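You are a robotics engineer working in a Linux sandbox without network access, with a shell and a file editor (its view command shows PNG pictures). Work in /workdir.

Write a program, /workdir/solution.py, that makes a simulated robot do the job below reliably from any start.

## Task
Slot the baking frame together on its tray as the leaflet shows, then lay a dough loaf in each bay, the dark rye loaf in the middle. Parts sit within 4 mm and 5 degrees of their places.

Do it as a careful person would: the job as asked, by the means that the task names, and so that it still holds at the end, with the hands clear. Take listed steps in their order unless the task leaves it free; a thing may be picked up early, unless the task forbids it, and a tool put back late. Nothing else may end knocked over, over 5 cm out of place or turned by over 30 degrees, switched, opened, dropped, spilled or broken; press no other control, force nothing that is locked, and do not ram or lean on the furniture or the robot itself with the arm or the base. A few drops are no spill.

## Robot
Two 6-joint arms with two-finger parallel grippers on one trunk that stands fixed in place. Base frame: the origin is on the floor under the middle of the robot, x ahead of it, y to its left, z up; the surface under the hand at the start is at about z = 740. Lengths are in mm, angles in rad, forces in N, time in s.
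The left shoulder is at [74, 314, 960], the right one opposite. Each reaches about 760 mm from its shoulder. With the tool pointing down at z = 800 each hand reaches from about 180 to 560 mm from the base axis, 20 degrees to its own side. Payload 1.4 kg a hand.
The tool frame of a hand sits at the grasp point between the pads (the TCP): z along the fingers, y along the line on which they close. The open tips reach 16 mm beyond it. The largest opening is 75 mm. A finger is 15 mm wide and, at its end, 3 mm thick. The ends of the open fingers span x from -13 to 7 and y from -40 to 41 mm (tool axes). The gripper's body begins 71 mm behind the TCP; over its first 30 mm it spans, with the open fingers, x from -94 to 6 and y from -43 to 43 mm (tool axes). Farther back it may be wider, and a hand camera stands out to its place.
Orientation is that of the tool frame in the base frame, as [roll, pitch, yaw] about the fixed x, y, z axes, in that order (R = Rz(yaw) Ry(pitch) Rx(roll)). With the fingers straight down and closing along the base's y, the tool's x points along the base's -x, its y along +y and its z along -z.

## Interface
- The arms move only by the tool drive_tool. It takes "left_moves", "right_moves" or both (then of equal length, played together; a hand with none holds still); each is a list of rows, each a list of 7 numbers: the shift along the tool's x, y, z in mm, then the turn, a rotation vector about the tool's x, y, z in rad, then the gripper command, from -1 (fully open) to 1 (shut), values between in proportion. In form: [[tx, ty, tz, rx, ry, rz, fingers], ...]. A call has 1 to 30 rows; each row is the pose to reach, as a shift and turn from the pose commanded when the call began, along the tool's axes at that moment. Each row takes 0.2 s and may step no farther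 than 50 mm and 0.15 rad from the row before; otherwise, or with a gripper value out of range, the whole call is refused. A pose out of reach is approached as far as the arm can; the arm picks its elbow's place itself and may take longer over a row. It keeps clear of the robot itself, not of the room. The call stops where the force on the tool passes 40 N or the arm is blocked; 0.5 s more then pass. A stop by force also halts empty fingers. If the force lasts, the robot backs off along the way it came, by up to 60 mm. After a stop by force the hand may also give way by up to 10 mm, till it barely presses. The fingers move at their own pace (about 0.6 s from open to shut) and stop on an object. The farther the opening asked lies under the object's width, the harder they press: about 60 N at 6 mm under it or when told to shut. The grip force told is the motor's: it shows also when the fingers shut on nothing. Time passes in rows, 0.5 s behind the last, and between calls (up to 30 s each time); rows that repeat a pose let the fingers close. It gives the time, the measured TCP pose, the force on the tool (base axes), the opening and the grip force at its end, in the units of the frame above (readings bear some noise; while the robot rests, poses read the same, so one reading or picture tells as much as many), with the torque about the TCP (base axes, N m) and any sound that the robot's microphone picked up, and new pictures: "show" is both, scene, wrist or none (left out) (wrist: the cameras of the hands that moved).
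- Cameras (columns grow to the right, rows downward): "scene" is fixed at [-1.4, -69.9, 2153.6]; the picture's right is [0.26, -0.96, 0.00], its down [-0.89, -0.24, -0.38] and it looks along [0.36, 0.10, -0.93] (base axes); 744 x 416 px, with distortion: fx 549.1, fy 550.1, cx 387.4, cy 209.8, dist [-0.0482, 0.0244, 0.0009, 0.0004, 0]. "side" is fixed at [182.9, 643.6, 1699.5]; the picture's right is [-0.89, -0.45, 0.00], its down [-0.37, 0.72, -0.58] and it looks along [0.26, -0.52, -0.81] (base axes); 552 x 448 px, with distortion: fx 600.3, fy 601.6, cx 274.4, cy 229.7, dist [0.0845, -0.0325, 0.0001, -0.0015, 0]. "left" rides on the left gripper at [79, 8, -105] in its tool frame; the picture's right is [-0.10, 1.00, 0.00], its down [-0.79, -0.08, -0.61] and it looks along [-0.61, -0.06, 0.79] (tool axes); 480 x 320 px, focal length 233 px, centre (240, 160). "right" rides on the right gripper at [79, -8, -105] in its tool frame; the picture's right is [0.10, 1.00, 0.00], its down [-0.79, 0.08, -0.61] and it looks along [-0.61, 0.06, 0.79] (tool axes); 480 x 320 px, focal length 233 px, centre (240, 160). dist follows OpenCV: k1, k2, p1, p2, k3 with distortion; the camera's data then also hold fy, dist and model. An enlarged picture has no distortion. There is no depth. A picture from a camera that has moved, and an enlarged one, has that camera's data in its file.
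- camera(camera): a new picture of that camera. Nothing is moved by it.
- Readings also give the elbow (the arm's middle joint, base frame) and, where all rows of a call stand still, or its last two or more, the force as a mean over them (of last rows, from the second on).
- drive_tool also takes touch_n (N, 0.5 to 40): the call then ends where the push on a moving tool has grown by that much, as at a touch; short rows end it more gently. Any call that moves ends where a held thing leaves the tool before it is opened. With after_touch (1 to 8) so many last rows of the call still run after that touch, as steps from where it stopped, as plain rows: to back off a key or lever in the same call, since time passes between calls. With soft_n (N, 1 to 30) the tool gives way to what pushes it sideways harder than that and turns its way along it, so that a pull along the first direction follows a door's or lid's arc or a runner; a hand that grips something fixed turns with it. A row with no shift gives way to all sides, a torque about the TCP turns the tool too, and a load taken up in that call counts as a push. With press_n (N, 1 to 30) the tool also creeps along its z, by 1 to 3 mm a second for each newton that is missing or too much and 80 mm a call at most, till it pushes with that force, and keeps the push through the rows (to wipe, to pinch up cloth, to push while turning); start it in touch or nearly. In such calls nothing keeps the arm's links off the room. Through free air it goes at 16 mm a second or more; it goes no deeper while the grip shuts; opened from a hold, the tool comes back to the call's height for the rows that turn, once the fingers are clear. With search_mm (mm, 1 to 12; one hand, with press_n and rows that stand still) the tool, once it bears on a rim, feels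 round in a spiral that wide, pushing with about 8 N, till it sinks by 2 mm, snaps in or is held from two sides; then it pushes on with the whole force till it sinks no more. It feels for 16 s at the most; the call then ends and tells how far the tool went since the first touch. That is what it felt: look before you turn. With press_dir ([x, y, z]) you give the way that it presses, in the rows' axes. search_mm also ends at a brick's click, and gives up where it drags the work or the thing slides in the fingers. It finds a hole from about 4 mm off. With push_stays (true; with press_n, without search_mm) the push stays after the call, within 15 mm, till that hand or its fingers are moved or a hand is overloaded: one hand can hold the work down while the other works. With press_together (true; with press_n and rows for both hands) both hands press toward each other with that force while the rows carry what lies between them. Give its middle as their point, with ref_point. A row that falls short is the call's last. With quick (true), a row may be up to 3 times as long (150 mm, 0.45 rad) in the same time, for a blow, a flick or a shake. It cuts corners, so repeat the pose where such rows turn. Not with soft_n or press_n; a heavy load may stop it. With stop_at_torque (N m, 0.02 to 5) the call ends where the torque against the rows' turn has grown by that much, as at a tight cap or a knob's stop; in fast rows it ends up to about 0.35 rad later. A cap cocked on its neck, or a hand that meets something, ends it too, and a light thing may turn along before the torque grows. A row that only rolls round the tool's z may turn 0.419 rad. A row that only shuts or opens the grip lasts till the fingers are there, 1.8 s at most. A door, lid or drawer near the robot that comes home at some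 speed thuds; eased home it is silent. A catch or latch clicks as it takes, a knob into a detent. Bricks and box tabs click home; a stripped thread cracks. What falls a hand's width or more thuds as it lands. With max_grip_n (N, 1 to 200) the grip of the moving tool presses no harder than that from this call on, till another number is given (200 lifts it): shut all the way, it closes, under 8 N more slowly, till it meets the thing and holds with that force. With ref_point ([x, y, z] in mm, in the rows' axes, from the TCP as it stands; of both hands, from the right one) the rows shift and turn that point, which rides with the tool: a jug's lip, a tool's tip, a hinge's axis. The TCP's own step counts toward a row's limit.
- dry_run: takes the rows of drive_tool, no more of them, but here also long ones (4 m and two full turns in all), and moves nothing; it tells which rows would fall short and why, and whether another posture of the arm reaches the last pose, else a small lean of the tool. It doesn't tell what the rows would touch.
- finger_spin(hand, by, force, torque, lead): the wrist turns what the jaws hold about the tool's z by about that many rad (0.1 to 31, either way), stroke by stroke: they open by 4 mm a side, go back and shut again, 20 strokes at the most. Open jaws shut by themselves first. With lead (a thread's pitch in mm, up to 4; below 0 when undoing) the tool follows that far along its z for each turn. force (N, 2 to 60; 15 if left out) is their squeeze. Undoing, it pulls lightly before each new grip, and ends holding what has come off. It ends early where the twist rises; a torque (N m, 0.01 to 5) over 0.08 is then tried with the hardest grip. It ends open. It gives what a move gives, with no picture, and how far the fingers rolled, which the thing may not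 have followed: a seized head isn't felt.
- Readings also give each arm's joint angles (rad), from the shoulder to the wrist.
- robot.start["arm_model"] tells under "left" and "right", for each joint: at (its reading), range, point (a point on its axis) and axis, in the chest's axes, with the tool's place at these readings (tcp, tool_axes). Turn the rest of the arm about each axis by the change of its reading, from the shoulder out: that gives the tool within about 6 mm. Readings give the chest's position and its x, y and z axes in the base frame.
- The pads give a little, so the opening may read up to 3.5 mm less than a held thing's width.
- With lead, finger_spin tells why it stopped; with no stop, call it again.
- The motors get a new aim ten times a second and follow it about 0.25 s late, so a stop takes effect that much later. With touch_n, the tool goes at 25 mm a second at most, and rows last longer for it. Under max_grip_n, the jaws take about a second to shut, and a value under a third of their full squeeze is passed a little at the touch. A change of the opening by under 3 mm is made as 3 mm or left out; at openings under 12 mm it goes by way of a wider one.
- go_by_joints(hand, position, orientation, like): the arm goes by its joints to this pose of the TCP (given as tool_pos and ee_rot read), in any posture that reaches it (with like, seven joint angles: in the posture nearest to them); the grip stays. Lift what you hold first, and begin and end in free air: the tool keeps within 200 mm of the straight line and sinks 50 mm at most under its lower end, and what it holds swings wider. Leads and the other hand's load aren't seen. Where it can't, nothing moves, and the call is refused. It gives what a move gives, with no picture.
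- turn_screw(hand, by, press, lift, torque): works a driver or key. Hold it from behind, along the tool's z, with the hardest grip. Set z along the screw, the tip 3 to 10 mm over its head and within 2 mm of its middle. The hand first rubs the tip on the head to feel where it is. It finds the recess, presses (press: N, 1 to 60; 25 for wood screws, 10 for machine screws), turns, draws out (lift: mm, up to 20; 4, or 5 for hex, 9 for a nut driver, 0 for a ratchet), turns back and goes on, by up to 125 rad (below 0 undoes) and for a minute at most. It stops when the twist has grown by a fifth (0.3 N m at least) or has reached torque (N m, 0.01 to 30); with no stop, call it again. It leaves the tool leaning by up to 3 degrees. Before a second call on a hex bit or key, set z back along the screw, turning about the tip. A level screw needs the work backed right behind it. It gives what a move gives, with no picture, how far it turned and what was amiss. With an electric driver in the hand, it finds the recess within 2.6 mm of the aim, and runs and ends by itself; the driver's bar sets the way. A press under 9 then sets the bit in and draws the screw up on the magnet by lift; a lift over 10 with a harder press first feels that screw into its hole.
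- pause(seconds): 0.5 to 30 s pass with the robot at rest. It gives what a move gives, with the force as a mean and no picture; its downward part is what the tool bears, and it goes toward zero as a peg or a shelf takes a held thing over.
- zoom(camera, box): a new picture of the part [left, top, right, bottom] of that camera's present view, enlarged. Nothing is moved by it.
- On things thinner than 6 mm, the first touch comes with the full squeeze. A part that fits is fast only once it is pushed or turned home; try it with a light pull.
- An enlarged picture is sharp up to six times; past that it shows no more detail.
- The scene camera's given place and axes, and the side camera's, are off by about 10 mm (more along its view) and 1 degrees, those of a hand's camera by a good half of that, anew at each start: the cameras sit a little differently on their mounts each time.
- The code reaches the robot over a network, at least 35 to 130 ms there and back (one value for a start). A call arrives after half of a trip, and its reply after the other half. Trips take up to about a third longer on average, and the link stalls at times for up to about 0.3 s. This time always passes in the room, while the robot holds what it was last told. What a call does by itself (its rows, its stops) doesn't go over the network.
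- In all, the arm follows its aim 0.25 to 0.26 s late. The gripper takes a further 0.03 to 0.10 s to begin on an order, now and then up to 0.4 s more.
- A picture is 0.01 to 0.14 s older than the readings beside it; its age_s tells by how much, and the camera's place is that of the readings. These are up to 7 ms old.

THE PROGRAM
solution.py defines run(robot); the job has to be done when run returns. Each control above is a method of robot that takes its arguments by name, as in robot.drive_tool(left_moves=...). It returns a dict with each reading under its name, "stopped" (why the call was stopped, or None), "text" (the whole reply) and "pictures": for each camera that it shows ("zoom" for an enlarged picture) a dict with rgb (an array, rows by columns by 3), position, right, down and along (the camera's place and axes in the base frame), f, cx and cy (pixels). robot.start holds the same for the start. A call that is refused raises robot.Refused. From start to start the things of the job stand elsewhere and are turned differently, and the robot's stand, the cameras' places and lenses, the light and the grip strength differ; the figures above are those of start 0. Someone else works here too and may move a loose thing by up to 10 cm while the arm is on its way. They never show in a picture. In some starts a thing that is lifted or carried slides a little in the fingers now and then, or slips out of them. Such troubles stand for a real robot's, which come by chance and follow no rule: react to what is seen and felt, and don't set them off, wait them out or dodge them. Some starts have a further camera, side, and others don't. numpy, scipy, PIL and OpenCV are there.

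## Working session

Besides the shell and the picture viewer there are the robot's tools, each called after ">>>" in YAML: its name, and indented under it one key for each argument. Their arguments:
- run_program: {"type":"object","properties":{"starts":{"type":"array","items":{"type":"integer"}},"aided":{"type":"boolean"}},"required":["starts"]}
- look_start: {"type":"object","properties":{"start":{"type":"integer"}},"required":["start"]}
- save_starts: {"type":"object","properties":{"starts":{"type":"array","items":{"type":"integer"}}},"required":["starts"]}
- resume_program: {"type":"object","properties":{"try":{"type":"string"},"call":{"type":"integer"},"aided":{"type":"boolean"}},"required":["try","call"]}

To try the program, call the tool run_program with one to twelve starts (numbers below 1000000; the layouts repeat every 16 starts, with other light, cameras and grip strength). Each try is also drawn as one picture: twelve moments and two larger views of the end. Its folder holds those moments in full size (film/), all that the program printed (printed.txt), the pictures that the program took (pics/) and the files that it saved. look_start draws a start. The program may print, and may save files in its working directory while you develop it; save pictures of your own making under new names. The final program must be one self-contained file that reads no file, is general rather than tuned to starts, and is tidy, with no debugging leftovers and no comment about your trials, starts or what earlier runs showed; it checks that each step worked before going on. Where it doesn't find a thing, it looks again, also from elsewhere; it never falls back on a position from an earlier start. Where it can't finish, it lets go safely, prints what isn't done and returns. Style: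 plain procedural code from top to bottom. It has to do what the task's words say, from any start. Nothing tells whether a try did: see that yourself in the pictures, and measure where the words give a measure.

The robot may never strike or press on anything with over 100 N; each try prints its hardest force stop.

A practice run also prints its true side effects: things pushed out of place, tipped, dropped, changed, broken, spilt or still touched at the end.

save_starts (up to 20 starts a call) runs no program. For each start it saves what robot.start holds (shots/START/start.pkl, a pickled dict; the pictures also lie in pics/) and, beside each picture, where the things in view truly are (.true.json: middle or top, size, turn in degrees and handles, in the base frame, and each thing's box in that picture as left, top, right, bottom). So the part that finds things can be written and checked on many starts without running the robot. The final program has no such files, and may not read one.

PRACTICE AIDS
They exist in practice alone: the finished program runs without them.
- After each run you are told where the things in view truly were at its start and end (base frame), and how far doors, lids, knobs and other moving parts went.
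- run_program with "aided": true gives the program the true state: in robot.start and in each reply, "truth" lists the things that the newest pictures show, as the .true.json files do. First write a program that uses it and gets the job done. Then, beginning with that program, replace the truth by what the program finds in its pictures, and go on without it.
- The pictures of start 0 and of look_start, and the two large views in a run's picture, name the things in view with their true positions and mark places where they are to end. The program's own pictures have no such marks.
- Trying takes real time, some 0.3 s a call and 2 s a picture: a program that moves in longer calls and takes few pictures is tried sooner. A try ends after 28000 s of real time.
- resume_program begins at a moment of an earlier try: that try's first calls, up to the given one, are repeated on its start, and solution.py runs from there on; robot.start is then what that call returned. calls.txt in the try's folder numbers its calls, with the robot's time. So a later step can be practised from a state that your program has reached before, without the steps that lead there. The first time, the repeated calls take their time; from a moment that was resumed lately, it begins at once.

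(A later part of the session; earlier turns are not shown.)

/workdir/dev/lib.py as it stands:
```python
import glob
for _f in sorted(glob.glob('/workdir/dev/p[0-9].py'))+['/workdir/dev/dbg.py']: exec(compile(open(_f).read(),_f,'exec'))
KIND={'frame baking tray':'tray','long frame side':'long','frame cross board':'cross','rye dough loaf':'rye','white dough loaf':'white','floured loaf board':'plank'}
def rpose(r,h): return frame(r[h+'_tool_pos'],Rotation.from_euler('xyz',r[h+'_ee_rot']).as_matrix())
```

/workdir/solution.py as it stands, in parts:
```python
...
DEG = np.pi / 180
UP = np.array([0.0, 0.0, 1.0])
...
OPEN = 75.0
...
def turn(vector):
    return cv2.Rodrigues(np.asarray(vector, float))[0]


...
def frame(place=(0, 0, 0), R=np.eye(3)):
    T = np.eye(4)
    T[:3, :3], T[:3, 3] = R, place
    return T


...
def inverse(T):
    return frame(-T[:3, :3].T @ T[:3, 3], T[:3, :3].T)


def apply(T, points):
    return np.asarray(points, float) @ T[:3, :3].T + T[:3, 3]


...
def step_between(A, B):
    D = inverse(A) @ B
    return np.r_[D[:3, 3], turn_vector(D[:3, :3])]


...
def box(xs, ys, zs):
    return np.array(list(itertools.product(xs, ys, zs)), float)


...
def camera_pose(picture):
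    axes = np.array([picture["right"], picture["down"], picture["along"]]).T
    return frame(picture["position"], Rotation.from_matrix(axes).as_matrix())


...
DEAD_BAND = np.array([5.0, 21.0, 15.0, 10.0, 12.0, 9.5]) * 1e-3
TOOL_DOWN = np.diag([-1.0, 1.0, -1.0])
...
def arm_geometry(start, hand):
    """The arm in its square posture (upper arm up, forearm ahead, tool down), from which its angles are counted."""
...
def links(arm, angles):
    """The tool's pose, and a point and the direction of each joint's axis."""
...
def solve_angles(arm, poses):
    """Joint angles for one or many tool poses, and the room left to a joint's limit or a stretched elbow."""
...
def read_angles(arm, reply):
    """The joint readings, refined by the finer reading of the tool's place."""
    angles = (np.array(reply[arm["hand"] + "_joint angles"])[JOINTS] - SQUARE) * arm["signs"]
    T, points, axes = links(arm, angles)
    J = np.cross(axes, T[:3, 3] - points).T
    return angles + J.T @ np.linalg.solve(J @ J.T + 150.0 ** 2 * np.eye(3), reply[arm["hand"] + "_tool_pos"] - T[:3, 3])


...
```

```bash
cd /workdir
cat > dev/p4.py <<'E'


# ---------------------------------------------------------------- arm motion

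def send(world, arm, commands, **options):
    """Drives through a list of joint commands and takes in the readings. Returns the last reply."""
    reply = None
    while commands:
        origin, hand = links(arm, arm["command"])[0], arm["hand"]
        batch, commands = commands[:30], commands[30:]
        rows = [[*step_between(origin, links(arm, c)[0]).tolist(), float(1 - 2 * arm["opening"] / OPEN)] for c in batch]
        reply = world["robot"].drive_tool(**{hand + "_moves": rows}, **options)
        arm["angles"], arm["width"] = read_angles(arm, reply), reply[hand + "_grip_width"]
        arm["command"] = batch[-1]
        if reply["stopped"]:
            arm["command"] = arm["angles"]
            break
    return reply


def fill_in(arm, commands, pace):
    """Rows from the present command through the given ones, at most pace mm apart."""
    rows, last = [], arm["command"]
    for command in commands:
        step = step_between(links(arm, last)[0], links(arm, command)[0])
        size = max(np.linalg.norm(step[:3]), 320 * np.linalg.norm(step[3:]), 250 * abs(command - last).max())
        count = int(size / pace) + 1
        rows += [last + (command - last) * (k + 1) / count for k in range(count)]
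        last = command
    return rows
E
cat > dev/t2.py <<'E'
def tool(p,yaw=0,tilt=0,lean=0):
    return frame(p,turn(UP*yaw*DEG)@TOOL_DOWN@Rotation.from_euler('XY',[lean,-tilt],degrees=True).as_matrix())
LOG=[]
def zoomat(robot,c,xs,ys,tag):
    p=robot.start['pictures'][c];P=apply(inverse(camera_pose(p)),box(xs,ys,(740,795)));u=P[:,:2]/P[:,2:]*p['f']+(p['cx'],p['cy']);H,W=p['rgb'].shape[:2]
    b=[*np.maximum(u.min(0),0),*np.minimum(u.max(0),(W,H))]
    r=robot.zoom(camera=c,box=[int(x) for x in b]);LOG.append(dict(tag=tag,cam=c,r=r))
def run(robot):
    rng=np.random.default_rng(int(abs(robot.start['pictures']['scene']['position'][0]*10)));world=dict(robot=robot);arms={}
    LOG.append(dict(tag='start',r=robot.start))
    def go(arm,T,tag,op=75,show=True):
        a,room=solve_angles(arm,T)
        if room<0.02: return False
        c=a+DEAD_BAND*np.sign(a-arm['angles']);arm['opening']=op;a0=arm['angles']
        r=send(world,arm,fill_in(arm,[c],40)+[c]*2)
        if r['stopped']: print(r['text'])
        if show:
            r['pictures']=robot.camera(camera=arm['hand'])['pictures'];LOG.append(dict(tag=tag,h=arm['hand'],r=r,dir=np.sign(a-a0)))
        return True
    for h,sg in(('right',-1),('left',1)):
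        arm=arms[h]=arm_geometry(robot.start,h);arm['command']=arm['angles']=read_angles(arm,robot.start)
        go(arm,tool([170,sg*540,970],sg*40,0),'park')
    for c in('scene','side'):
        zoomat(robot,c,(150,760),(-580,540),'all')
        zoomat(robot,c,(200,720),(-250,500),'wood')
        zoomat(robot,c,(130,760),(-560,-130),'loaves')
    tray=robot.start['truth'][0]['centre']
    for h,sg in(('right',-1),('left',1)):
        arm=arms[h]
        print(go(arm,tool([230,sg*350,1010],0,-12),'near'),go(arm,tool([430,sg*300,1030],0,0),'far'),go(arm,tool([400,sg*230,1030],sg*90,0),'across'))
        n=0
        while n<9:
            y=rng.uniform(-110,25)*sg
            n+=go(arm,tool([tray[0]+rng.uniform(-40,130),tray[1]+(rng.uniform(-50,330) if sg>0 else rng.uniform(-150,150)),rng.uniform(870,900)],y,rng.uniform(-5,30),rng.uniform(-8,8)),'work',rng.choice([75,75,40,12]))
        go(arm,tool([330,sg*300,970],0,0),'',show=False);go(arm,tool([170,sg*540,970],sg*40,0),'',show=False)
    pickle.dump(LOG,open('log.pkl','wb'))
E
cat dev/p[1-4].py dev/dbg.py dev/t2.py > solution.py
```

```text
(no output)
```

>>> run_program:
  starts: [1,3,4,6,8,11,12,25,29,31,5003,18]
  aided: true

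```text
start 1: the program crashed; ended at 37 s after 31 calls; force stops 0; side effects: none; picture: runs/008_start1/film.png
truly, at the start (base frame, mm): frame baking tray middle [383.0, -108.0, 748.0], turned 87.0 degrees; long frame side middle [520.0, -115.0, 767.0], turned -93.0 degrees; long frame side middle [574.0, -4.0, 767.0], turned -92.0 degrees; frame cross board middle [338.0, 110.0, 767.0], turned -3.0 degrees; frame cross board middle [522.0, 191.0, 767.0], turned 3.0 degrees; frame cross board middle [405.0, 241.0, 767.0], turned -4.0 degrees; frame cross board middle [452.0, 332.0, 767.0], turned 26.0 degrees; rye dough loaf middle [285.0, -390.0, 765.0], turned 112.0 degrees; white dough loaf middle [482.0, -369.0, 771.0], turned -120.0 degrees; white dough loaf middle [626.0, -378.0, 765.0], turned 159.0 degrees; floured loaf board middle [454.0, -412.0, 746.0], turned -82.0 degrees
truly, at the end (base frame, mm): frame baking tray middle [383.0, -108.0, 748.0], turned 87.0 degrees; long frame side middle [520.0, -115.0, 767.0], turned -93.0 degrees; long frame side middle [574.0, -4.0, 767.0], turned -92.0 degrees; frame cross board middle [338.0, 110.0, 767.0], turned -3.0 degrees; frame cross board middle [522.0, 191.0, 767.0], turned 3.0 degrees; frame cross board middle [405.0, 241.0, 767.0], turned -4.0 degrees; frame cross board middle [452.0, 332.0, 767.0], turned 26.0 degrees; rye dough loaf middle [285.0, -390.0, 765.0], turned 112.0 degrees; white dough loaf middle [482.0, -369.0, 771.0], turned -120.0 degrees; white dough loaf middle [626.0, -378.0, 765.0], turned 159.0 degrees; floured loaf board middle [454.0, -412.0, 746.0], turned -82.0 degrees
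False False False
False False False
Traceback (most recent call last):
  File "solution.py", line 529, in run
    n+=go(arm,tool([tray[0]+rng.uniform(-40,130),tray[1]+(rng.uniform(-50,330) if sg>0 else rng.uniform(-150,150)),rng.uniform(870,900)],y,rng.uniform(-5,30),rng.uniform(-8,8)),'work',rng.choice([75,75,40,12]))
       ~~^^^^^^^^^^^^^^^^^^^^^^^^^^^^^^^^^^^^^^^^^^^^^^^^^^^^^^^^^^^^^^^^^^^^^^^^^^^^^^^^^^^^^^^^^^^^^^^^^^^^^^^^^^^^^^^^^^^^^^^^^^^^^^^^^^^^^^^^^^^^^^^^^^^^^^^^^^^^^^^^^^^^^^^^^^^^^^^^^^^^^^^^^^^^^^^^^^^^^^^^^
  File "solution.py", line 510, in go
    r=send(world,arm,fill_in(arm,[c],40)+[c]*2)
  File "solution.py", line 456, in send
    reply = world["robot"].drive_tool(**{hand + "_moves": rows}, **options)
Refused: row 11 steps farther than a row can; nothing moved

start 3: the program crashed; ended at 37 s after 31 calls; force stops 0; side effects: none; picture: runs/008_start3/film.png
truly, at the start (base frame, mm): frame baking tray middle [378.0, -137.0, 748.0], turned -82.0 degrees; long frame side middle [543.0, -104.0, 767.0], turned -87.0 degrees; long frame side middle [610.0, -64.0, 767.0], turned -82.0 degrees; frame cross board middle [481.0, 87.0, 767.0], turned 6.0 degrees; frame cross board middle [409.0, 145.0, 767.0], turned 4.0 degrees; frame cross board middle [413.0, 195.0, 767.0], turned 5.0 degrees; frame cross board middle [522.0, 265.0, 767.0], turned -22.0 degrees; rye dough loaf middle [297.0, -505.0, 767.0], turned 124.0 degrees; white dough loaf middle [416.0, -407.0, 771.0], turned 71.0 degrees; white dough loaf middle [594.0, -387.0, 768.0], turned -34.0 degrees; floured loaf board middle [446.0, -435.0, 746.0], turned -84.0 degrees
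truly, at the end (base frame, mm): frame baking tray middle [378.0, -137.0, 748.0], turned -82.0 degrees; long frame side middle [543.0, -104.0, 767.0], turned -87.0 degrees; long frame side middle [610.0, -64.0, 767.0], turned -82.0 degrees; frame cross board middle [481.0, 87.0, 767.0], turned 6.0 degrees; frame cross board middle [409.0, 145.0, 767.0], turned 4.0 degrees; frame cross board middle [413.0, 195.0, 767.0], turned 5.0 degrees; frame cross board middle [522.0, 265.0, 767.0], turned -22.0 degrees; rye dough loaf middle [297.0, -505.0, 767.0], turned 124.0 degrees; white dough loaf middle [416.0, -407.0, 771.0], turned 71.0 degrees; white dough loaf middle [594.0, -387.0, 768.0], turned -34.0 degrees; floured loaf board middle [446.0, -435.0, 746.0], turned -84.0 degrees
False False False
False False False
Traceback (most recent call last):
  File "solution.py", line 529, in run
    n+=go(arm,tool([tray[0]+rng.uniform(-40,130),tray[1]+(rng.uniform(-50,330) if sg>0 else rng.uniform(-150,150)),rng.uniform(870,900)],y,rng.uniform(-5,30),rng.uniform(-8,8)),'work',rng.choice([75,75,40,12]))
       ~~^^^^^^^^^^^^^^^^^^^^^^^^^^^^^^^^^^^^^^^^^^^^^^^^^^^^^^^^^^^^^^^^^^^^^^^^^^^^^^^^^^^^^^^^^^^^^^^^^^^^^^^^^^^^^^^^^^^^^^^^^^^^^^^^^^^^^^^^^^^^^^^^^^^^^^^^^^^^^^^^^^^^^^^^^^^^^^^^^^^^^^^^^^^^^^^^^^^^^^^^^
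  File "solution.py", line 510, in go
    r=send(world,arm,fill_in(arm,[c],40)+[c]*2)
  File "solution.py", line 456, in send
    reply = world["robot"].drive_tool(**{hand + "_moves": rows}, **options)
Refused: row 13 steps farther than a row can; nothing moved

start 4: the program ran to its end; ended at 64 s after 50 calls; force stops 0; side effects: none; picture: runs/008_start4/film.png
truly, at the start (base frame, mm): frame baking tray middle [310.0, -40.0, 748.0], turned 86.0 degrees; long frame side middle [450.0, 12.0, 767.0], turned -92.0 degrees; long frame side middle [488.0, 128.0, 767.0], turned -89.0 degrees; frame cross board middle [250.0, 223.0, 767.0], turned 7.0 degrees; frame cross board middle [350.0, 295.0, 767.0], turned 0.0 degrees; frame cross board middle [372.0, 331.0, 767.0], turned 2.0 degrees; frame cross board middle [419.0, 402.0, 767.0], turned -20.0 degrees; rye dough loaf middle [249.0, -459.0, 766.0], turned 13.0 degrees; white dough loaf middle [354.0, -340.0, 771.0], turned -85.0 degrees; white dough loaf middle [466.0, -346.0, 771.0], turned 139.0 degrees; floured loaf board middle [354.0, -340.0, 746.0], turned -80.0 degrees; baking frame leaflet middle [640.0, 24.0, 873.0], turned -87.0 degrees
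truly, at the end (base frame, mm): frame baking tray middle [310.0, -40.0, 748.0], turned 86.0 degrees; long frame side middle [450.0, 12.0, 767.0], turned -92.0 degrees; long frame side middle [488.0, 128.0, 767.0], turned -89.0 degrees; frame cross board middle [250.0, 223.0, 767.0], turned 7.0 degrees; frame cross board middle [350.0, 295.0, 767.0], turned 0.0 degrees; frame cross board middle [372.0, 331.0, 767.0], turned 2.0 degrees; frame cross board middle [419.0, 402.0, 767.0], turned -20.0 degrees; rye dough loaf middle [249.0, -459.0, 766.0], turned 13.0 degrees; white dough loaf middle [354.0, -340.0, 771.0], turned -85.0 degrees; white dough loaf middle [466.0, -346.0, 771.0], turned 139.0 degrees; floured loaf board middle [354.0, -340.0, 746.0], turned -80.0 degrees
False False False
False False False

start 6: the program crashed; ended at 6 s after 11 calls; force stops 0; side effects: none; picture: runs/008_start6/film.png
truly, at the start (base frame, mm): frame baking tray middle [464.0, -71.0, 748.0], turned -90.0 degrees; long frame side middle [609.0, -122.0, 767.0], turned -91.0 degrees; long frame side middle [647.0, -77.0, 767.0], turned -91.0 degrees; frame cross board middle [428.0, 139.0, 767.0], turned 1.0 degrees; frame cross board middle [537.0, 195.0, 767.0], turned 1.0 degrees; frame cross board middle [544.0, 252.0, 767.0], turned 5.0 degrees; frame cross board middle [533.0, 313.0, 767.0], turned 13.0 degrees; rye dough loaf middle [354.0, -498.0, 771.0], turned 105.0 degrees; white dough loaf middle [469.0, -427.0, 771.0], turned -77.0 degrees; white dough loaf middle [635.0, -387.0, 759.0], turned -76.0 degrees; floured loaf board middle [469.0, -427.0, 746.0], turned -72.0 degrees
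truly, at the end (base frame, mm): frame baking tray middle [464.0, -71.0, 748.0], turned -90.0 degrees; long frame side middle [609.0, -122.0, 767.0], turned -91.0 degrees; long frame side middle [647.0, -77.0, 767.0], turned -91.0 degrees; frame cross board middle [428.0, 139.0, 767.0], turned 1.0 degrees; frame cross board middle [537.0, 195.0, 767.0], turned 1.0 degrees; frame cross board middle [544.0, 252.0, 767.0], turned 5.0 degrees; frame cross board middle [533.0, 313.0, 767.0], turned 13.0 degrees; rye dough loaf middle [354.0, -498.0, 771.0], turned 105.0 degrees; white dough loaf middle [469.0, -427.0, 771.0], turned -77.0 degrees; white dough loaf middle [635.0, -387.0, 759.0], turned -76.0 degrees; floured loaf board middle [469.0, -427.0, 746.0], turned -72.0 degrees
False False False
Traceback (most recent call last):
  File "solution.py", line 529, in run
    n+=go(arm,tool([tray[0]+rng.uniform(-40,130),tray[1]+(rng.uniform(-50,330) if sg>0 else rng.uniform(-150,150)),rng.uniform(870,900)],y,rng.uniform(-5,30),rng.uniform(-8,8)),'work',rng.choice([75,75,40,12]))
       ~~^^^^^^^^^^^^^^^^^^^^^^^^^^^^^^^^^^^^^^^^^^^^^^^^^^^^^^^^^^^^^^^^^^^^^^^^^^^^^^^^^^^^^^^^^^^^^^^^^^^^^^^^^^^^^^^^^^^^^^^^^^^^^^^^^^^^^^^^^^^^^^^^^^^^^^^^^^^^^^^^^^^^^^^^^^^^^^^^^^^^^^^^^^^^^^^^^^^^^^^^^
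  File "solution.py", line 510, in go
    r=send(world,arm,fill_in(arm,[c],40)+[c]*2)
  File "solution.py", line 456, in send
    reply = world["robot"].drive_tool(**{hand + "_moves": rows}, **options)
Refused: row 11 steps farther than a row can; nothing moved

start 8: the program crashed; ended at 7 s after 11 calls; force stops 0; side effects: none; picture: runs/008_start8/film.png
truly, at the start (base frame, mm): frame baking tray middle [410.0, 50.0, 748.0], turned -90.0 degrees; long frame side middle [549.0, 40.0, 767.0], turned -89.0 degrees; long frame side middle [584.0, 86.0, 767.0], turned -91.0 degrees; frame cross board middle [386.0, 294.0, 767.0], turned 2.0 degrees; frame cross board middle [495.0, 340.0, 767.0], turned 3.0 degrees; frame cross board middle [413.0, 379.0, 767.0], turned 0.0 degrees; frame cross board middle [356.0, 475.0, 767.0], turned 10.0 degrees; rye dough loaf middle [258.0, -139.0, 759.0], turned 81.0 degrees; white dough loaf middle [470.0, -231.0, 771.0], turned 62.0 degrees; white dough loaf middle [576.0, -321.0, 771.0], turned 127.0 degrees; floured loaf board middle [461.0, -301.0, 746.0], turned -95.0 degrees
truly, at the end (base frame, mm): frame baking tray middle [410.0, 50.0, 748.0], turned -90.0 degrees; long frame side middle [549.0, 40.0, 767.0], turned -89.0 degrees; long frame side middle [584.0, 86.0, 767.0], turned -91.0 degrees; frame cross board middle [386.0, 294.0, 767.0], turned 2.0 degrees; frame cross board middle [495.0, 340.0, 767.0], turned 3.0 degrees; frame cross board middle [413.0, 379.0, 767.0], turned 0.0 degrees; frame cross board middle [356.0, 475.0, 767.0], turned 10.0 degrees; rye dough loaf middle [258.0, -139.0, 759.0], turned 81.0 degrees; white dough loaf middle [470.0, -231.0,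 771.0], turned 62.0 degrees; white dough loaf middle [576.0, -321.0, 771.0], turned 127.0 degrees; floured loaf board middle [461.0, -301.0, 746.0], turned -95.0 degrees
False False False
Traceback (most recent call last):
  File "solution.py", line 529, in run
    n+=go(arm,tool([tray[0]+rng.uniform(-40,130),tray[1]+(rng.uniform(-50,330) if sg>0 else rng.uniform(-150,150)),rng.uniform(870,900)],y,rng.uniform(-5,30),rng.uniform(-8,8)),'work',rng.choice([75,75,40,12]))
       ~~^^^^^^^^^^^^^^^^^^^^^^^^^^^^^^^^^^^^^^^^^^^^^^^^^^^^^^^^^^^^^^^^^^^^^^^^^^^^^^^^^^^^^^^^^^^^^^^^^^^^^^^^^^^^^^^^^^^^^^^^^^^^^^^^^^^^^^^^^^^^^^^^^^^^^^^^^^^^^^^^^^^^^^^^^^^^^^^^^^^^^^^^^^^^^^^^^^^^^^^^^
  File "solution.py", line 510, in go
    r=send(world,arm,fill_in(arm,[c],40)+[c]*2)
  File "solution.py", line 456, in send
    reply = world["robot"].drive_tool(**{hand + "_moves": rows}, **options)
Refused: row 13 steps farther than a row can; nothing moved

start 11: the program crashed; ended at 7 s after 11 calls; force stops 0; side effects: none; picture: runs/008_start11/film.png
truly, at the start (base frame, mm): frame baking tray middle [307.0, -78.0, 748.0], turned -93.0 degrees; long frame side middle [473.0, -95.0, 767.0], turned -81.0 degrees; long frame side middle [543.0, -47.0, 767.0], turned -89.0 degrees; frame cross board middle [304.0, 168.0, 767.0], turned 15.0 degrees; frame cross board middle [365.0, 231.0, 767.0], turned -9.0 degrees; frame cross board middle [341.0, 297.0, 767.0], turned -2.0 degrees; frame cross board middle [279.0, 385.0, 767.0], turned 37.0 degrees; rye dough loaf middle [162.0, -447.0, 759.0], turned 2.0 degrees; white dough loaf middle [309.0, -290.0, 766.0], turned -174.0 degrees; white dough loaf middle [447.0, -437.0, 771.0], turned 55.0 degrees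; floured loaf board middle [344.0, -388.0, 746.0], turned -83.0 degrees
truly, at the end (base frame, mm): frame baking tray middle [307.0, -78.0, 748.0], turned -93.0 degrees; long frame side middle [473.0, -95.0, 767.0], turned -81.0 degrees; long frame side middle [543.0, -47.0, 767.0], turned -89.0 degrees; frame cross board middle [304.0, 168.0, 767.0], turned 15.0 degrees; frame cross board middle [365.0, 231.0, 767.0], turned -9.0 degrees; frame cross board middle [341.0, 297.0, 767.0], turned -2.0 degrees; frame cross board middle [279.0, 385.0, 767.0], turned 37.0 degrees; rye dough loaf middle [162.0, -447.0, 759.0], turned 2.0 degrees; white dough loaf middle [309.0, -290.0, 766.0], turned -174.0 degrees; white dough loaf middle [447.0, -437.0, 771.0], turned 55.0 degrees; floured loaf board middle [344.0, -388.0, 746.0], turned -83.0 degrees
False False False
Traceback (most recent call last):
  File "solution.py", line 529, in run
    n+=go(arm,tool([tray[0]+rng.uniform(-40,130),tray[1]+(rng.uniform(-50,330) if sg>0 else rng.uniform(-150,150)),rng.uniform(870,900)],y,rng.uniform(-5,30),rng.uniform(-8,8)),'work',rng.choice([75,75,40,12]))
       ~~^^^^^^^^^^^^^^^^^^^^^^^^^^^^^^^^^^^^^^^^^^^^^^^^^^^^^^^^^^^^^^^^^^^^^^^^^^^^^^^^^^^^^^^^^^^^^^^^^^^^^^^^^^^^^^^^^^^^^^^^^^^^^^^^^^^^^^^^^^^^^^^^^^^^^^^^^^^^^^^^^^^^^^^^^^^^^^^^^^^^^^^^^^^^^^^^^^^^^^^^^
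  File "solution.py", line 510, in go
    r=send(world,arm,fill_in(arm,[c],40)+[c]*2)
  File "solution.py", line 456, in send
    reply = world["robot"].drive_tool(**{hand + "_moves": rows}, **options)
Refused: row 12 steps farther than a row can; nothing moved

start 12: the program crashed; ended at 6 s after 11 calls; force stops 0; side effects: none; picture: runs/008_start12/film.png
truly, at the start (base frame, mm): frame baking tray middle [478.0, -84.0, 748.0], turned -97.0 degrees; long frame side middle [646.0, -115.0, 767.0], turned -95.0 degrees; long frame side middle [690.0, -92.0, 767.0], turned -90.0 degrees; frame cross board middle [544.0, 129.0, 767.0], turned -2.0 degrees; frame cross board middle [565.0, 178.0, 767.0], turned 2.0 degrees; frame cross board middle [604.0, 248.0, 767.0], turned -5.0 degrees; frame cross board middle [513.0, 339.0, 767.0], turned 25.0 degrees; rye dough loaf middle [392.0, -478.0, 765.0], turned -80.0 degrees; white dough loaf middle [456.0, -341.0, 771.0], turned -77.0 degrees; white dough loaf middle [694.0, -362.0, 767.0], turned -107.0 degrees; floured loaf board middle [541.0, -398.0, 746.0], turned -84.0 degrees
truly, at the end (base frame, mm): frame baking tray middle [478.0, -84.0, 748.0], turned -97.0 degrees; long frame side middle [646.0, -115.0, 767.0], turned -95.0 degrees; long frame side middle [690.0, -92.0, 767.0], turned -90.0 degrees; frame cross board middle [544.0, 129.0, 767.0], turned -2.0 degrees; frame cross board middle [565.0, 178.0, 767.0], turned 2.0 degrees; frame cross board middle [604.0, 248.0, 767.0], turned -5.0 degrees; frame cross board middle [513.0, 339.0, 767.0], turned 25.0 degrees; rye dough loaf middle [392.0, -478.0, 765.0], turned -80.0 degrees; white dough loaf middle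 [456.0, -341.0, 771.0], turned -77.0 degrees; white dough loaf middle [694.0, -362.0, 767.0], turned -107.0 degrees
False False False
Traceback (most recent call last):
  File "solution.py", line 529, in run
    n+=go(arm,tool([tray[0]+rng.uniform(-40,130),tray[1]+(rng.uniform(-50,330) if sg>0 else rng.uniform(-150,150)),rng.uniform(870,900)],y,rng.uniform(-5,30),rng.uniform(-8,8)),'work',rng.choice([75,75,40,12]))
       ~~^^^^^^^^^^^^^^^^^^^^^^^^^^^^^^^^^^^^^^^^^^^^^^^^^^^^^^^^^^^^^^^^^^^^^^^^^^^^^^^^^^^^^^^^^^^^^^^^^^^^^^^^^^^^^^^^^^^^^^^^^^^^^^^^^^^^^^^^^^^^^^^^^^^^^^^^^^^^^^^^^^^^^^^^^^^^^^^^^^^^^^^^^^^^^^^^^^^^^^^^^
  File "solution.py", line 510, in go
    r=send(world,arm,fill_in(arm,[c],40)+[c]*2)
  File "solution.py", line 456, in send
    reply = world["robot"].drive_tool(**{hand + "_moves": rows}, **options)
Refused: row 14 steps farther than a row can; nothing moved

start 25: the program ran to its end; ended at 62 s after 50 calls; force stops 0; side effects: none; picture: runs/008_start25/film.png
truly, at the start (base frame, mm): frame baking tray middle [492.0, 57.0, 748.0], turned -101.0 degrees; long frame side middle [659.0, 72.0, 767.0], turned -90.0 degrees; long frame side middle [704.0, 71.0, 767.0], turned -92.0 degrees; frame cross board middle [480.0, 270.0, 767.0], turned 0.0 degrees; frame cross board middle [557.0, 330.0, 767.0], turned -13.0 degrees; frame cross board middle [550.0, 382.0, 767.0], turned 3.0 degrees; frame cross board middle [469.0, 433.0, 767.0], turned 9.0 degrees; rye dough loaf middle [433.0, -232.0, 771.0], turned -126.0 degrees; white dough loaf middle [661.0, -195.0, 771.0], turned 7.0 degrees; white dough loaf middle [680.0, -320.0, 771.0], turned 17.0 degrees; floured loaf board middle [559.0, -260.0, 746.0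], turned -98.0 degrees
truly, at the end (base frame, mm): frame baking tray middle [492.0, 57.0, 748.0], turned -101.0 degrees; long frame side middle [659.0, 72.0, 767.0], turned -90.0 degrees; long frame side middle [704.0, 71.0, 767.0], turned -92.0 degrees; frame cross board middle [480.0, 270.0, 767.0], turned 0.0 degrees; frame cross board middle [557.0, 330.0, 767.0], turned -13.0 degrees; frame cross board middle [550.0, 382.0, 767.0], turned 3.0 degrees; frame cross board middle [469.0, 433.0, 767.0], turned 9.0 degrees; rye dough loaf middle [433.0, -232.0, 771.0], turned -126.0 degrees; white dough loaf middle [661.0, -195.0, 771.0], turned 7.0 degrees; white dough loaf middle [680.0, -320.0, 771.0], turned 17.0 degrees
False False False
False False False

start 29: the program crashed; ended at 41 s after 31 calls; force stops 0; side effects: none; picture: runs/008_start29/film.png
truly, at the start (base frame, mm): frame baking tray middle [314.0, -106.0, 748.0], turned -87.0 degrees; long frame side middle [473.0, -71.0, 767.0], turned -97.0 degrees; long frame side middle [580.0, -114.0, 767.0], turned -80.0 degrees; frame cross board middle [348.0, 122.0, 767.0], turned -9.0 degrees; frame cross board middle [401.0, 187.0, 767.0], turned -7.0 degrees; frame cross board middle [436.0, 245.0, 767.0], turned -1.0 degrees; frame cross board middle [364.0, 318.0, 767.0], turned -19.0 degrees; rye dough loaf middle [259.0, -450.0, 766.0], turned -11.0 degrees; white dough loaf middle [222.0, -350.0, 759.0], turned -87.0 degrees; white dough loaf middle [526.0, -433.0, 771.0], turned 142.0 degrees; floured loaf board middle [435.0, -460.0, 746.0], turned -109.0 degrees; baking frame leaflet middle [739.0, 9.0, 873.0], turned -94.0 degrees
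truly, at the end (base frame, mm): frame baking tray middle [314.0, -106.0, 748.0], turned -87.0 degrees; long frame side middle [473.0, -71.0, 767.0], turned -97.0 degrees; long frame side middle [580.0, -114.0, 767.0], turned -80.0 degrees; frame cross board middle [348.0, 122.0, 767.0], turned -9.0 degrees; frame cross board middle [401.0, 187.0, 767.0], turned -7.0 degrees; frame cross board middle [436.0, 245.0, 767.0], turned -1.0 degrees; frame cross board middle [364.0, 318.0, 767.0], turned -19.0 degrees; rye dough loaf middle [259.0, -450.0, 766.0], turned -11.0 degrees; white dough loaf middle [222.0, -350.0, 759.0], turned -87.0 degrees; white dough loaf middle [526.0, -433.0, 771.0], turned 142.0 degrees; floured loaf board middle [435.0, -460.0, 746.0], turned -109.0 degrees
False False False
False False False
Traceback (most recent call last):
  File "solution.py", line 529, in run
    n+=go(arm,tool([tray[0]+rng.uniform(-40,130),tray[1]+(rng.uniform(-50,330) if sg>0 else rng.uniform(-150,150)),rng.uniform(870,900)],y,rng.uniform(-5,30),rng.uniform(-8,8)),'work',rng.choice([75,75,40,12]))
       ~~^^^^^^^^^^^^^^^^^^^^^^^^^^^^^^^^^^^^^^^^^^^^^^^^^^^^^^^^^^^^^^^^^^^^^^^^^^^^^^^^^^^^^^^^^^^^^^^^^^^^^^^^^^^^^^^^^^^^^^^^^^^^^^^^^^^^^^^^^^^^^^^^^^^^^^^^^^^^^^^^^^^^^^^^^^^^^^^^^^^^^^^^^^^^^^^^^^^^^^^^^
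  File "solution.py", line 510, in go
    r=send(world,arm,fill_in(arm,[c],40)+[c]*2)
  File "solution.py", line 456, in send
    reply = world["robot"].drive_tool(**{hand + "_moves": rows}, **options)
Refused: row 11 steps farther than a row can; nothing moved

start 31: the program crashed; ended at 35 s after 31 calls; force stops 0; side effects: none; picture: runs/008_start31/film.png
truly, at the start (base frame, mm): frame baking tray middle [430.0, -109.0, 748.0], turned 73.0 degrees; long frame side middle [597.0, -112.0, 767.0], turned -90.0 degrees; long frame side middle [649.0, -72.0, 767.0], turned -94.0 degrees; frame cross board middle [508.0, 132.0, 767.0], turned 3.0 degrees; frame cross board middle [495.0, 188.0, 767.0], turned -9.0 degrees; frame cross board middle [511.0, 250.0, 767.0], turned -7.0 degrees; frame cross board middle [512.0, 322.0, 767.0], turned 7.0 degrees; rye dough loaf middle [314.0, -384.0, 759.0], turned -92.0 degrees; white dough loaf middle [577.0, -395.0, 771.0], turned 114.0 degrees; white dough loaf middle [692.0, -370.0, 759.0], turned 166.0 degrees; floured loaf board middle [508.0, -417.0, 746.0], turned -82.0 degrees
truly, at the end (base frame, mm): frame baking tray middle [430.0, -109.0, 748.0], turned 73.0 degrees; long frame side middle [597.0, -112.0, 767.0], turned -90.0 degrees; long frame side middle [649.0, -72.0, 767.0], turned -94.0 degrees; frame cross board middle [508.0, 132.0, 767.0], turned 3.0 degrees; frame cross board middle [495.0, 188.0, 767.0], turned -9.0 degrees; frame cross board middle [511.0, 250.0, 767.0], turned -7.0 degrees; frame cross board middle [512.0, 322.0, 767.0], turned 7.0 degrees; rye dough loaf middle [314.0, -384.0, 759.0], turned -92.0 degrees; white dough loaf middle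 [577.0, -395.0, 771.0], turned 114.0 degrees; white dough loaf middle [692.0, -370.0, 759.0], turned 166.0 degrees; floured loaf board middle [508.0, -417.0, 746.0], turned -82.0 degrees
False False False
False False False
Traceback (most recent call last):
  File "solution.py", line 529, in run
    n+=go(arm,tool([tray[0]+rng.uniform(-40,130),tray[1]+(rng.uniform(-50,330) if sg>0 else rng.uniform(-150,150)),rng.uniform(870,900)],y,rng.uniform(-5,30),rng.uniform(-8,8)),'work',rng.choice([75,75,40,12]))
       ~~^^^^^^^^^^^^^^^^^^^^^^^^^^^^^^^^^^^^^^^^^^^^^^^^^^^^^^^^^^^^^^^^^^^^^^^^^^^^^^^^^^^^^^^^^^^^^^^^^^^^^^^^^^^^^^^^^^^^^^^^^^^^^^^^^^^^^^^^^^^^^^^^^^^^^^^^^^^^^^^^^^^^^^^^^^^^^^^^^^^^^^^^^^^^^^^^^^^^^^^^^
  File "solution.py", line 510, in go
    r=send(world,arm,fill_in(arm,[c],40)+[c]*2)
  File "solution.py", line 456, in send
    reply = world["robot"].drive_tool(**{hand + "_moves": rows}, **options)
Refused: row 11 steps farther than a row can; nothing moved

start 5003: the program ran to its end; ended at 68 s after 50 calls; force stops 0; side effects: none; picture: runs/008_start5003/film.png
truly, at the start (base frame, mm): frame baking tray middle [307.0, -78.0, 748.0], turned -93.0 degrees; long frame side middle [473.0, -95.0, 767.0], turned -81.0 degrees; long frame side middle [543.0, -47.0, 767.0], turned -89.0 degrees; frame cross board middle [304.0, 168.0, 767.0], turned 15.0 degrees; frame cross board middle [365.0, 231.0, 767.0], turned -9.0 degrees; frame cross board middle [341.0, 297.0, 767.0], turned -2.0 degrees; frame cross board middle [279.0, 385.0, 767.0], turned 37.0 degrees; rye dough loaf middle [162.0, -447.0, 759.0], turned 2.0 degrees; white dough loaf middle [309.0, -290.0, 766.0], turned -174.0 degrees; white dough loaf middle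 [447.0, -437.0, 771.0], turned 55.0 degrees; floured loaf board middle [344.0, -388.0, 746.0], turned -83.0 degrees; baking frame leaflet middle [699.0, 18.0, 873.0], turned -83.0 degrees
truly, at the end (base frame, mm): frame baking tray middle [307.0, -78.0, 748.0], turned -93.0 degrees; long frame side middle [473.0, -95.0, 767.0], turned -81.0 degrees; long frame side middle [543.0, -47.0, 767.0], turned -89.0 degrees; frame cross board middle [304.0, 168.0, 767.0], turned 15.0 degrees; frame cross board middle [365.0, 231.0, 767.0], turned -9.0 degrees; frame cross board middle [341.0, 297.0, 767.0], turned -2.0 degrees; frame cross board middle [279.0, 385.0, 767.0], turned 37.0 degrees; rye dough loaf middle [162.0, -447.0, 759.0], turned 2.0 degrees; white dough loaf middle [309.0, -290.0, 766.0], turned -174.0 degrees; white dough loaf middle [447.0, -437.0, 771.0], turned 55.0 degrees; floured loaf board middle [344.0, -388.0, 746.0], turned -83.0 degrees
False False False
False False False

start 18: the program crashed; ended at 5 s after 11 calls; force stops 0; side effects: none; picture: runs/008_start18/film.png
truly, at the start (base frame, mm): frame baking tray middle [434.0, 7.0, 748.0], turned -87.0 degrees; long frame side middle [586.0, -40.0, 767.0], turned -96.0 degrees; long frame side middle [665.0, -44.0, 767.0], turned -77.0 degrees; frame cross board middle [525.0, 231.0, 767.0], turned -11.0 degrees; frame cross board middle [493.0, 283.0, 767.0], turned 6.0 degrees; frame cross board middle [489.0, 346.0, 767.0], turned -7.0 degrees; frame cross board middle [490.0, 427.0, 767.0], turned -22.0 degrees; rye dough loaf middle [411.0, -289.0, 771.0], turned 58.0 degrees; white dough loaf middle [531.0, -311.0, 771.0], turned -92.0 degrees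; white dough loaf middle [712.0, -313.0, 759.0], turned 133.0 degrees; floured loaf board middle [531.0, -311.0, 746.0], turned -87.0 degrees
truly, at the end (base frame, mm): frame baking tray middle [434.0, 7.0, 748.0], turned -87.0 degrees; long frame side middle [586.0, -40.0, 767.0], turned -96.0 degrees; long frame side middle [665.0, -44.0, 767.0], turned -77.0 degrees; frame cross board middle [525.0, 231.0, 767.0], turned -11.0 degrees; frame cross board middle [493.0, 283.0, 767.0], turned 6.0 degrees; frame cross board middle [489.0, 346.0, 767.0], turned -7.0 degrees; frame cross board middle [490.0, 427.0, 767.0], turned -22.0 degrees; rye dough loaf middle [411.0, -289.0, 771.0], turned 58.0 degrees; white dough loaf middle [531.0, -311.0, 771.0], turned -92.0 degrees; white dough loaf middle [712.0, -313.0, 759.0], turned 133.0 degrees
False False False
Traceback (most recent call last):
  File "solution.py", line 529, in run
    n+=go(arm,tool([tray[0]+rng.uniform(-40,130),tray[1]+(rng.uniform(-50,330) if sg>0 else rng.uniform(-150,150)),rng.uniform(870,900)],y,rng.uniform(-5,30),rng.uniform(-8,8)),'work',rng.choice([75,75,40,12]))
       ~~^^^^^^^^^^^^^^^^^^^^^^^^^^^^^^^^^^^^^^^^^^^^^^^^^^^^^^^^^^^^^^^^^^^^^^^^^^^^^^^^^^^^^^^^^^^^^^^^^^^^^^^^^^^^^^^^^^^^^^^^^^^^^^^^^^^^^^^^^^^^^^^^^^^^^^^^^^^^^^^^^^^^^^^^^^^^^^^^^^^^^^^^^^^^^^^^^^^^^^^^^
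  File "solution.py", line 510, in go
    r=send(world,arm,fill_in(arm,[c],40)+[c]*2)
  File "solution.py", line 456, in send
    reply = world["robot"].drive_tool(**{hand + "_moves": rows}, **options)
Refused: row 11 steps farther than a row can; nothing moved
```

```bash
cd /workdir && wc -l dev/*.py && cat dev/p1.py
```

```text
   16 dev/a1.py
   14 dev/a2.py
   30 dev/a3.py
   14 dev/a4.py
   16 dev/a5.py
   31 dev/base0.py
   21 dev/dbg.py
   22 dev/kin0.py
    4 dev/lib.py
  150 dev/p1.py
  215 dev/p2.py
   79 dev/p3.py
   30 dev/p4.py
   14 dev/summ.py
   32 dev/t1.py
   36 dev/t2.py
  724 total
"""Slots the baking frame together on its tray and lays a loaf in each bay.

Edge models of the tray, the boards, the loaves and the fingers are fitted to the pictures. That tells
where the things are, where each hand truly is, and how a part lies in the fingers. Units: mm and rad.
"""
import itertools

import cv2
import numpy as np
from scipy.spatial.transform import Rotation

HANDS = ("left", "right")
DEG = np.pi / 180
UP = np.array([0.0, 0.0, 1.0])
TABLE = 740.0
TRAY_SIZE = (334.0, 197.0, 16.0)
TRAY_FLOOR = 4.0
LOAF_SIZE = (98.0, 52.0, 38.0)
PLANK_SIZE = (280.0, 170.0, 12.0)
THICK, HEIGHT = 12.0, 55.0
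LENGTH = {"long": 312.0, "cross": 175.0}
SLOTS = {"long": (-132.0, -44.0, 44.0, 132.0), "cross": (-63.5, 63.5)}
SLOT_WIDTH, SLOT_DEPTH, LEAD_WIDTH, LEAD_DEPTH = 13.0, 28.0, 2.5, 5.0
OPEN = 75.0


# ---------------------------------------------------------------- frames

def turn(vector):
    return cv2.Rodrigues(np.asarray(vector, float))[0]


def turn_vector(R):
    return Rotation.from_matrix(R).as_rotvec()


def frame(place=(0, 0, 0), R=np.eye(3)):
    T = np.eye(4)
    T[:3, :3], T[:3, 3] = R, place
    return T


def upright(x, y, z, yaw):
    return frame((x, y, z), turn(UP * yaw))


def inverse(T):
    return frame(-T[:3, :3].T @ T[:3, 3], T[:3, :3].T)


def apply(T, points):
    return np.asarray(points, float) @ T[:3, :3].T + T[:3, 3]


def nudge(T, step):
    """T after a shift and a turn along its own axes."""
    return T @ frame(step[:3], turn(step[3:]))


def step_between(A, B):
    D = inverse(A) @ B
    return np.r_[D[:3, 3], turn_vector(D[:3, :3])]


def yaw_of(T):
    return np.arctan2(T[1, 0], T[0, 0])


def unit(v):
    return v / np.maximum(np.linalg.norm(v, axis=-1, keepdims=True), 1e-9)


def spread(shift, angle):
    """Covariance of a pose from its deviations in mm and degrees, one for all axes or one each."""
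    return np.diag(np.r_[np.ones(3) * shift, np.ones(3) * angle * DEG] ** 2)


def node(T, cov, parent=None, **more):
    """A pose that pictures can correct: a thing, a camera or a hand. T is relative to the parent."""
    return dict(T=T, cov=cov, parent=parent, **more)


def lineage(n):
    return [] if n is None else [n] + lineage(n["parent"])


def placed(n):
    return n["T"] if n["parent"] is None else placed(n["parent"]) @ n["T"]


# ---------------------------------------------------------------- shapes

def box(xs, ys, zs):
    return np.array(list(itertools.product(xs, ys, zs)), float)


def faces_of(blocks):
    """The six outward planes (normal, offset) of each eight-cornered block."""
    blocks = np.asarray(blocks, float).reshape(-1, 8, 3)
    quads = blocks[:, [[0, 1, 3, 2], [4, 5, 7, 6], [0, 1, 5, 4], [2, 3, 7, 6], [0, 2, 6, 4], [1, 3, 7, 5]]]
    normals = unit(np.cross(quads[:, :, 2] - quads[:, :, 0], quads[:, :, 3] - quads[:, :, 1]))
    normals *= np.sign(np.sum(normals * (quads.mean(2) - blocks.mean(1)[:, None]), 2))[..., None]
    return normals, np.einsum("bfk,bck->bfc", normals, blocks).max(2)


def edge_samples(edges, spacing=3.0):
    """Rows of (point, direction, the normals of both faces) along the edges (start, end, normal, normal)."""
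    rows = []
    for a, b, first, second in np.array(edges, float):
        count = max(1, round(np.linalg.norm(b - a) / spacing) - 1)
        rows += [(a + (b - a) * (k + 1) / (count + 1), unit(b - a), first, second) for k in range(count)]
    return np.array(rows)


def board_shape(kind):
    """A standing board along x, with its origin under its middle; a cross board has its slots below."""
    half, w, t = LENGTH[kind] / 2, SLOT_WIDTH / 2, THICK / 2
    outline = [(half, 0), (-half, 0), (-half, HEIGHT)]
    for x in SLOTS[kind]:
        flank = [(w + LEAD_WIDTH, HEIGHT), (w, HEIGHT - LEAD_DEPTH), (w, HEIGHT - SLOT_DEPTH)]
        outline += [(x - a, z) for a, z in flank] + [(x + a, z) for a, z in flank[::-1]]
    outline = np.array([(x, 0, z) for x, z in outline + [(half, HEIGHT)]], float)
    cuts = [-half] + [x + s * w for x in SLOTS[kind] for s in (-1, 1)] + [half]
    blocks = np.array([box((-half, half), (-t, t), (0, HEIGHT - SLOT_DEPTH))]
                      + [box(xs, (-t, t), (HEIGHT - SLOT_DEPTH, HEIGHT)) for xs in zip(cuts[::2], cuts[1::2])])
    if kind == "cross":
        outline, blocks = outline[::-1] * (1, 1, -1) + UP * HEIGHT, blocks * (1, 1, -1) + UP * HEIGHT
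    side = np.array([0.0, 1.0, 0.0])
    following = np.roll(outline, -1, 0)
    normals = unit(np.cross(following - outline, side))
    edges = []
    for a, b, normal, before in zip(outline, following, normals, np.roll(normals, 1, 0)):
        edges += [(a + s * t * side, b + s * t * side, normal, s * side) for s in (-1, 1)]
        if before @ (b - a) < 0:
            edges.append((a - t * side, a + t * side, normal, before))
    return dict(edges=edge_samples(edges), blocks=blocks, colour="wood")


def tray_shape():
    a, b, h = TRAY_SIZE[0] / 2, TRAY_SIZE[1] / 2, TRAY_SIZE[2]
    edges, blocks = [], [box((-a + 2, a - 2), (-b + 2, b - 2), (0, TRAY_FLOOR - 1))]
    for s in (-1, 1):
        for z, normal in ((0, -UP), (h, UP)):
            edges += [((s * a, 10 - b, z), (s * a, b - 10, z), (s, 0, 0), normal),
                      ((10 - a, s * b, z), (a - 10, s * b, z), (0, s, 0), normal)]
        blocks += [box((s * (a - 4), s * (a - 2)), (-b + 2, b - 2), (0, h)), box((-a + 2, a - 2), (s * (b - 4), s * (b - 2)), (0, h))]
    return dict(edges=edge_samples(edges), blocks=np.array(blocks), colour="dark")


SHAPES = {"long": board_shape("long"), "cross": board_shape("cross"), "tray": tray_shape()}
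```

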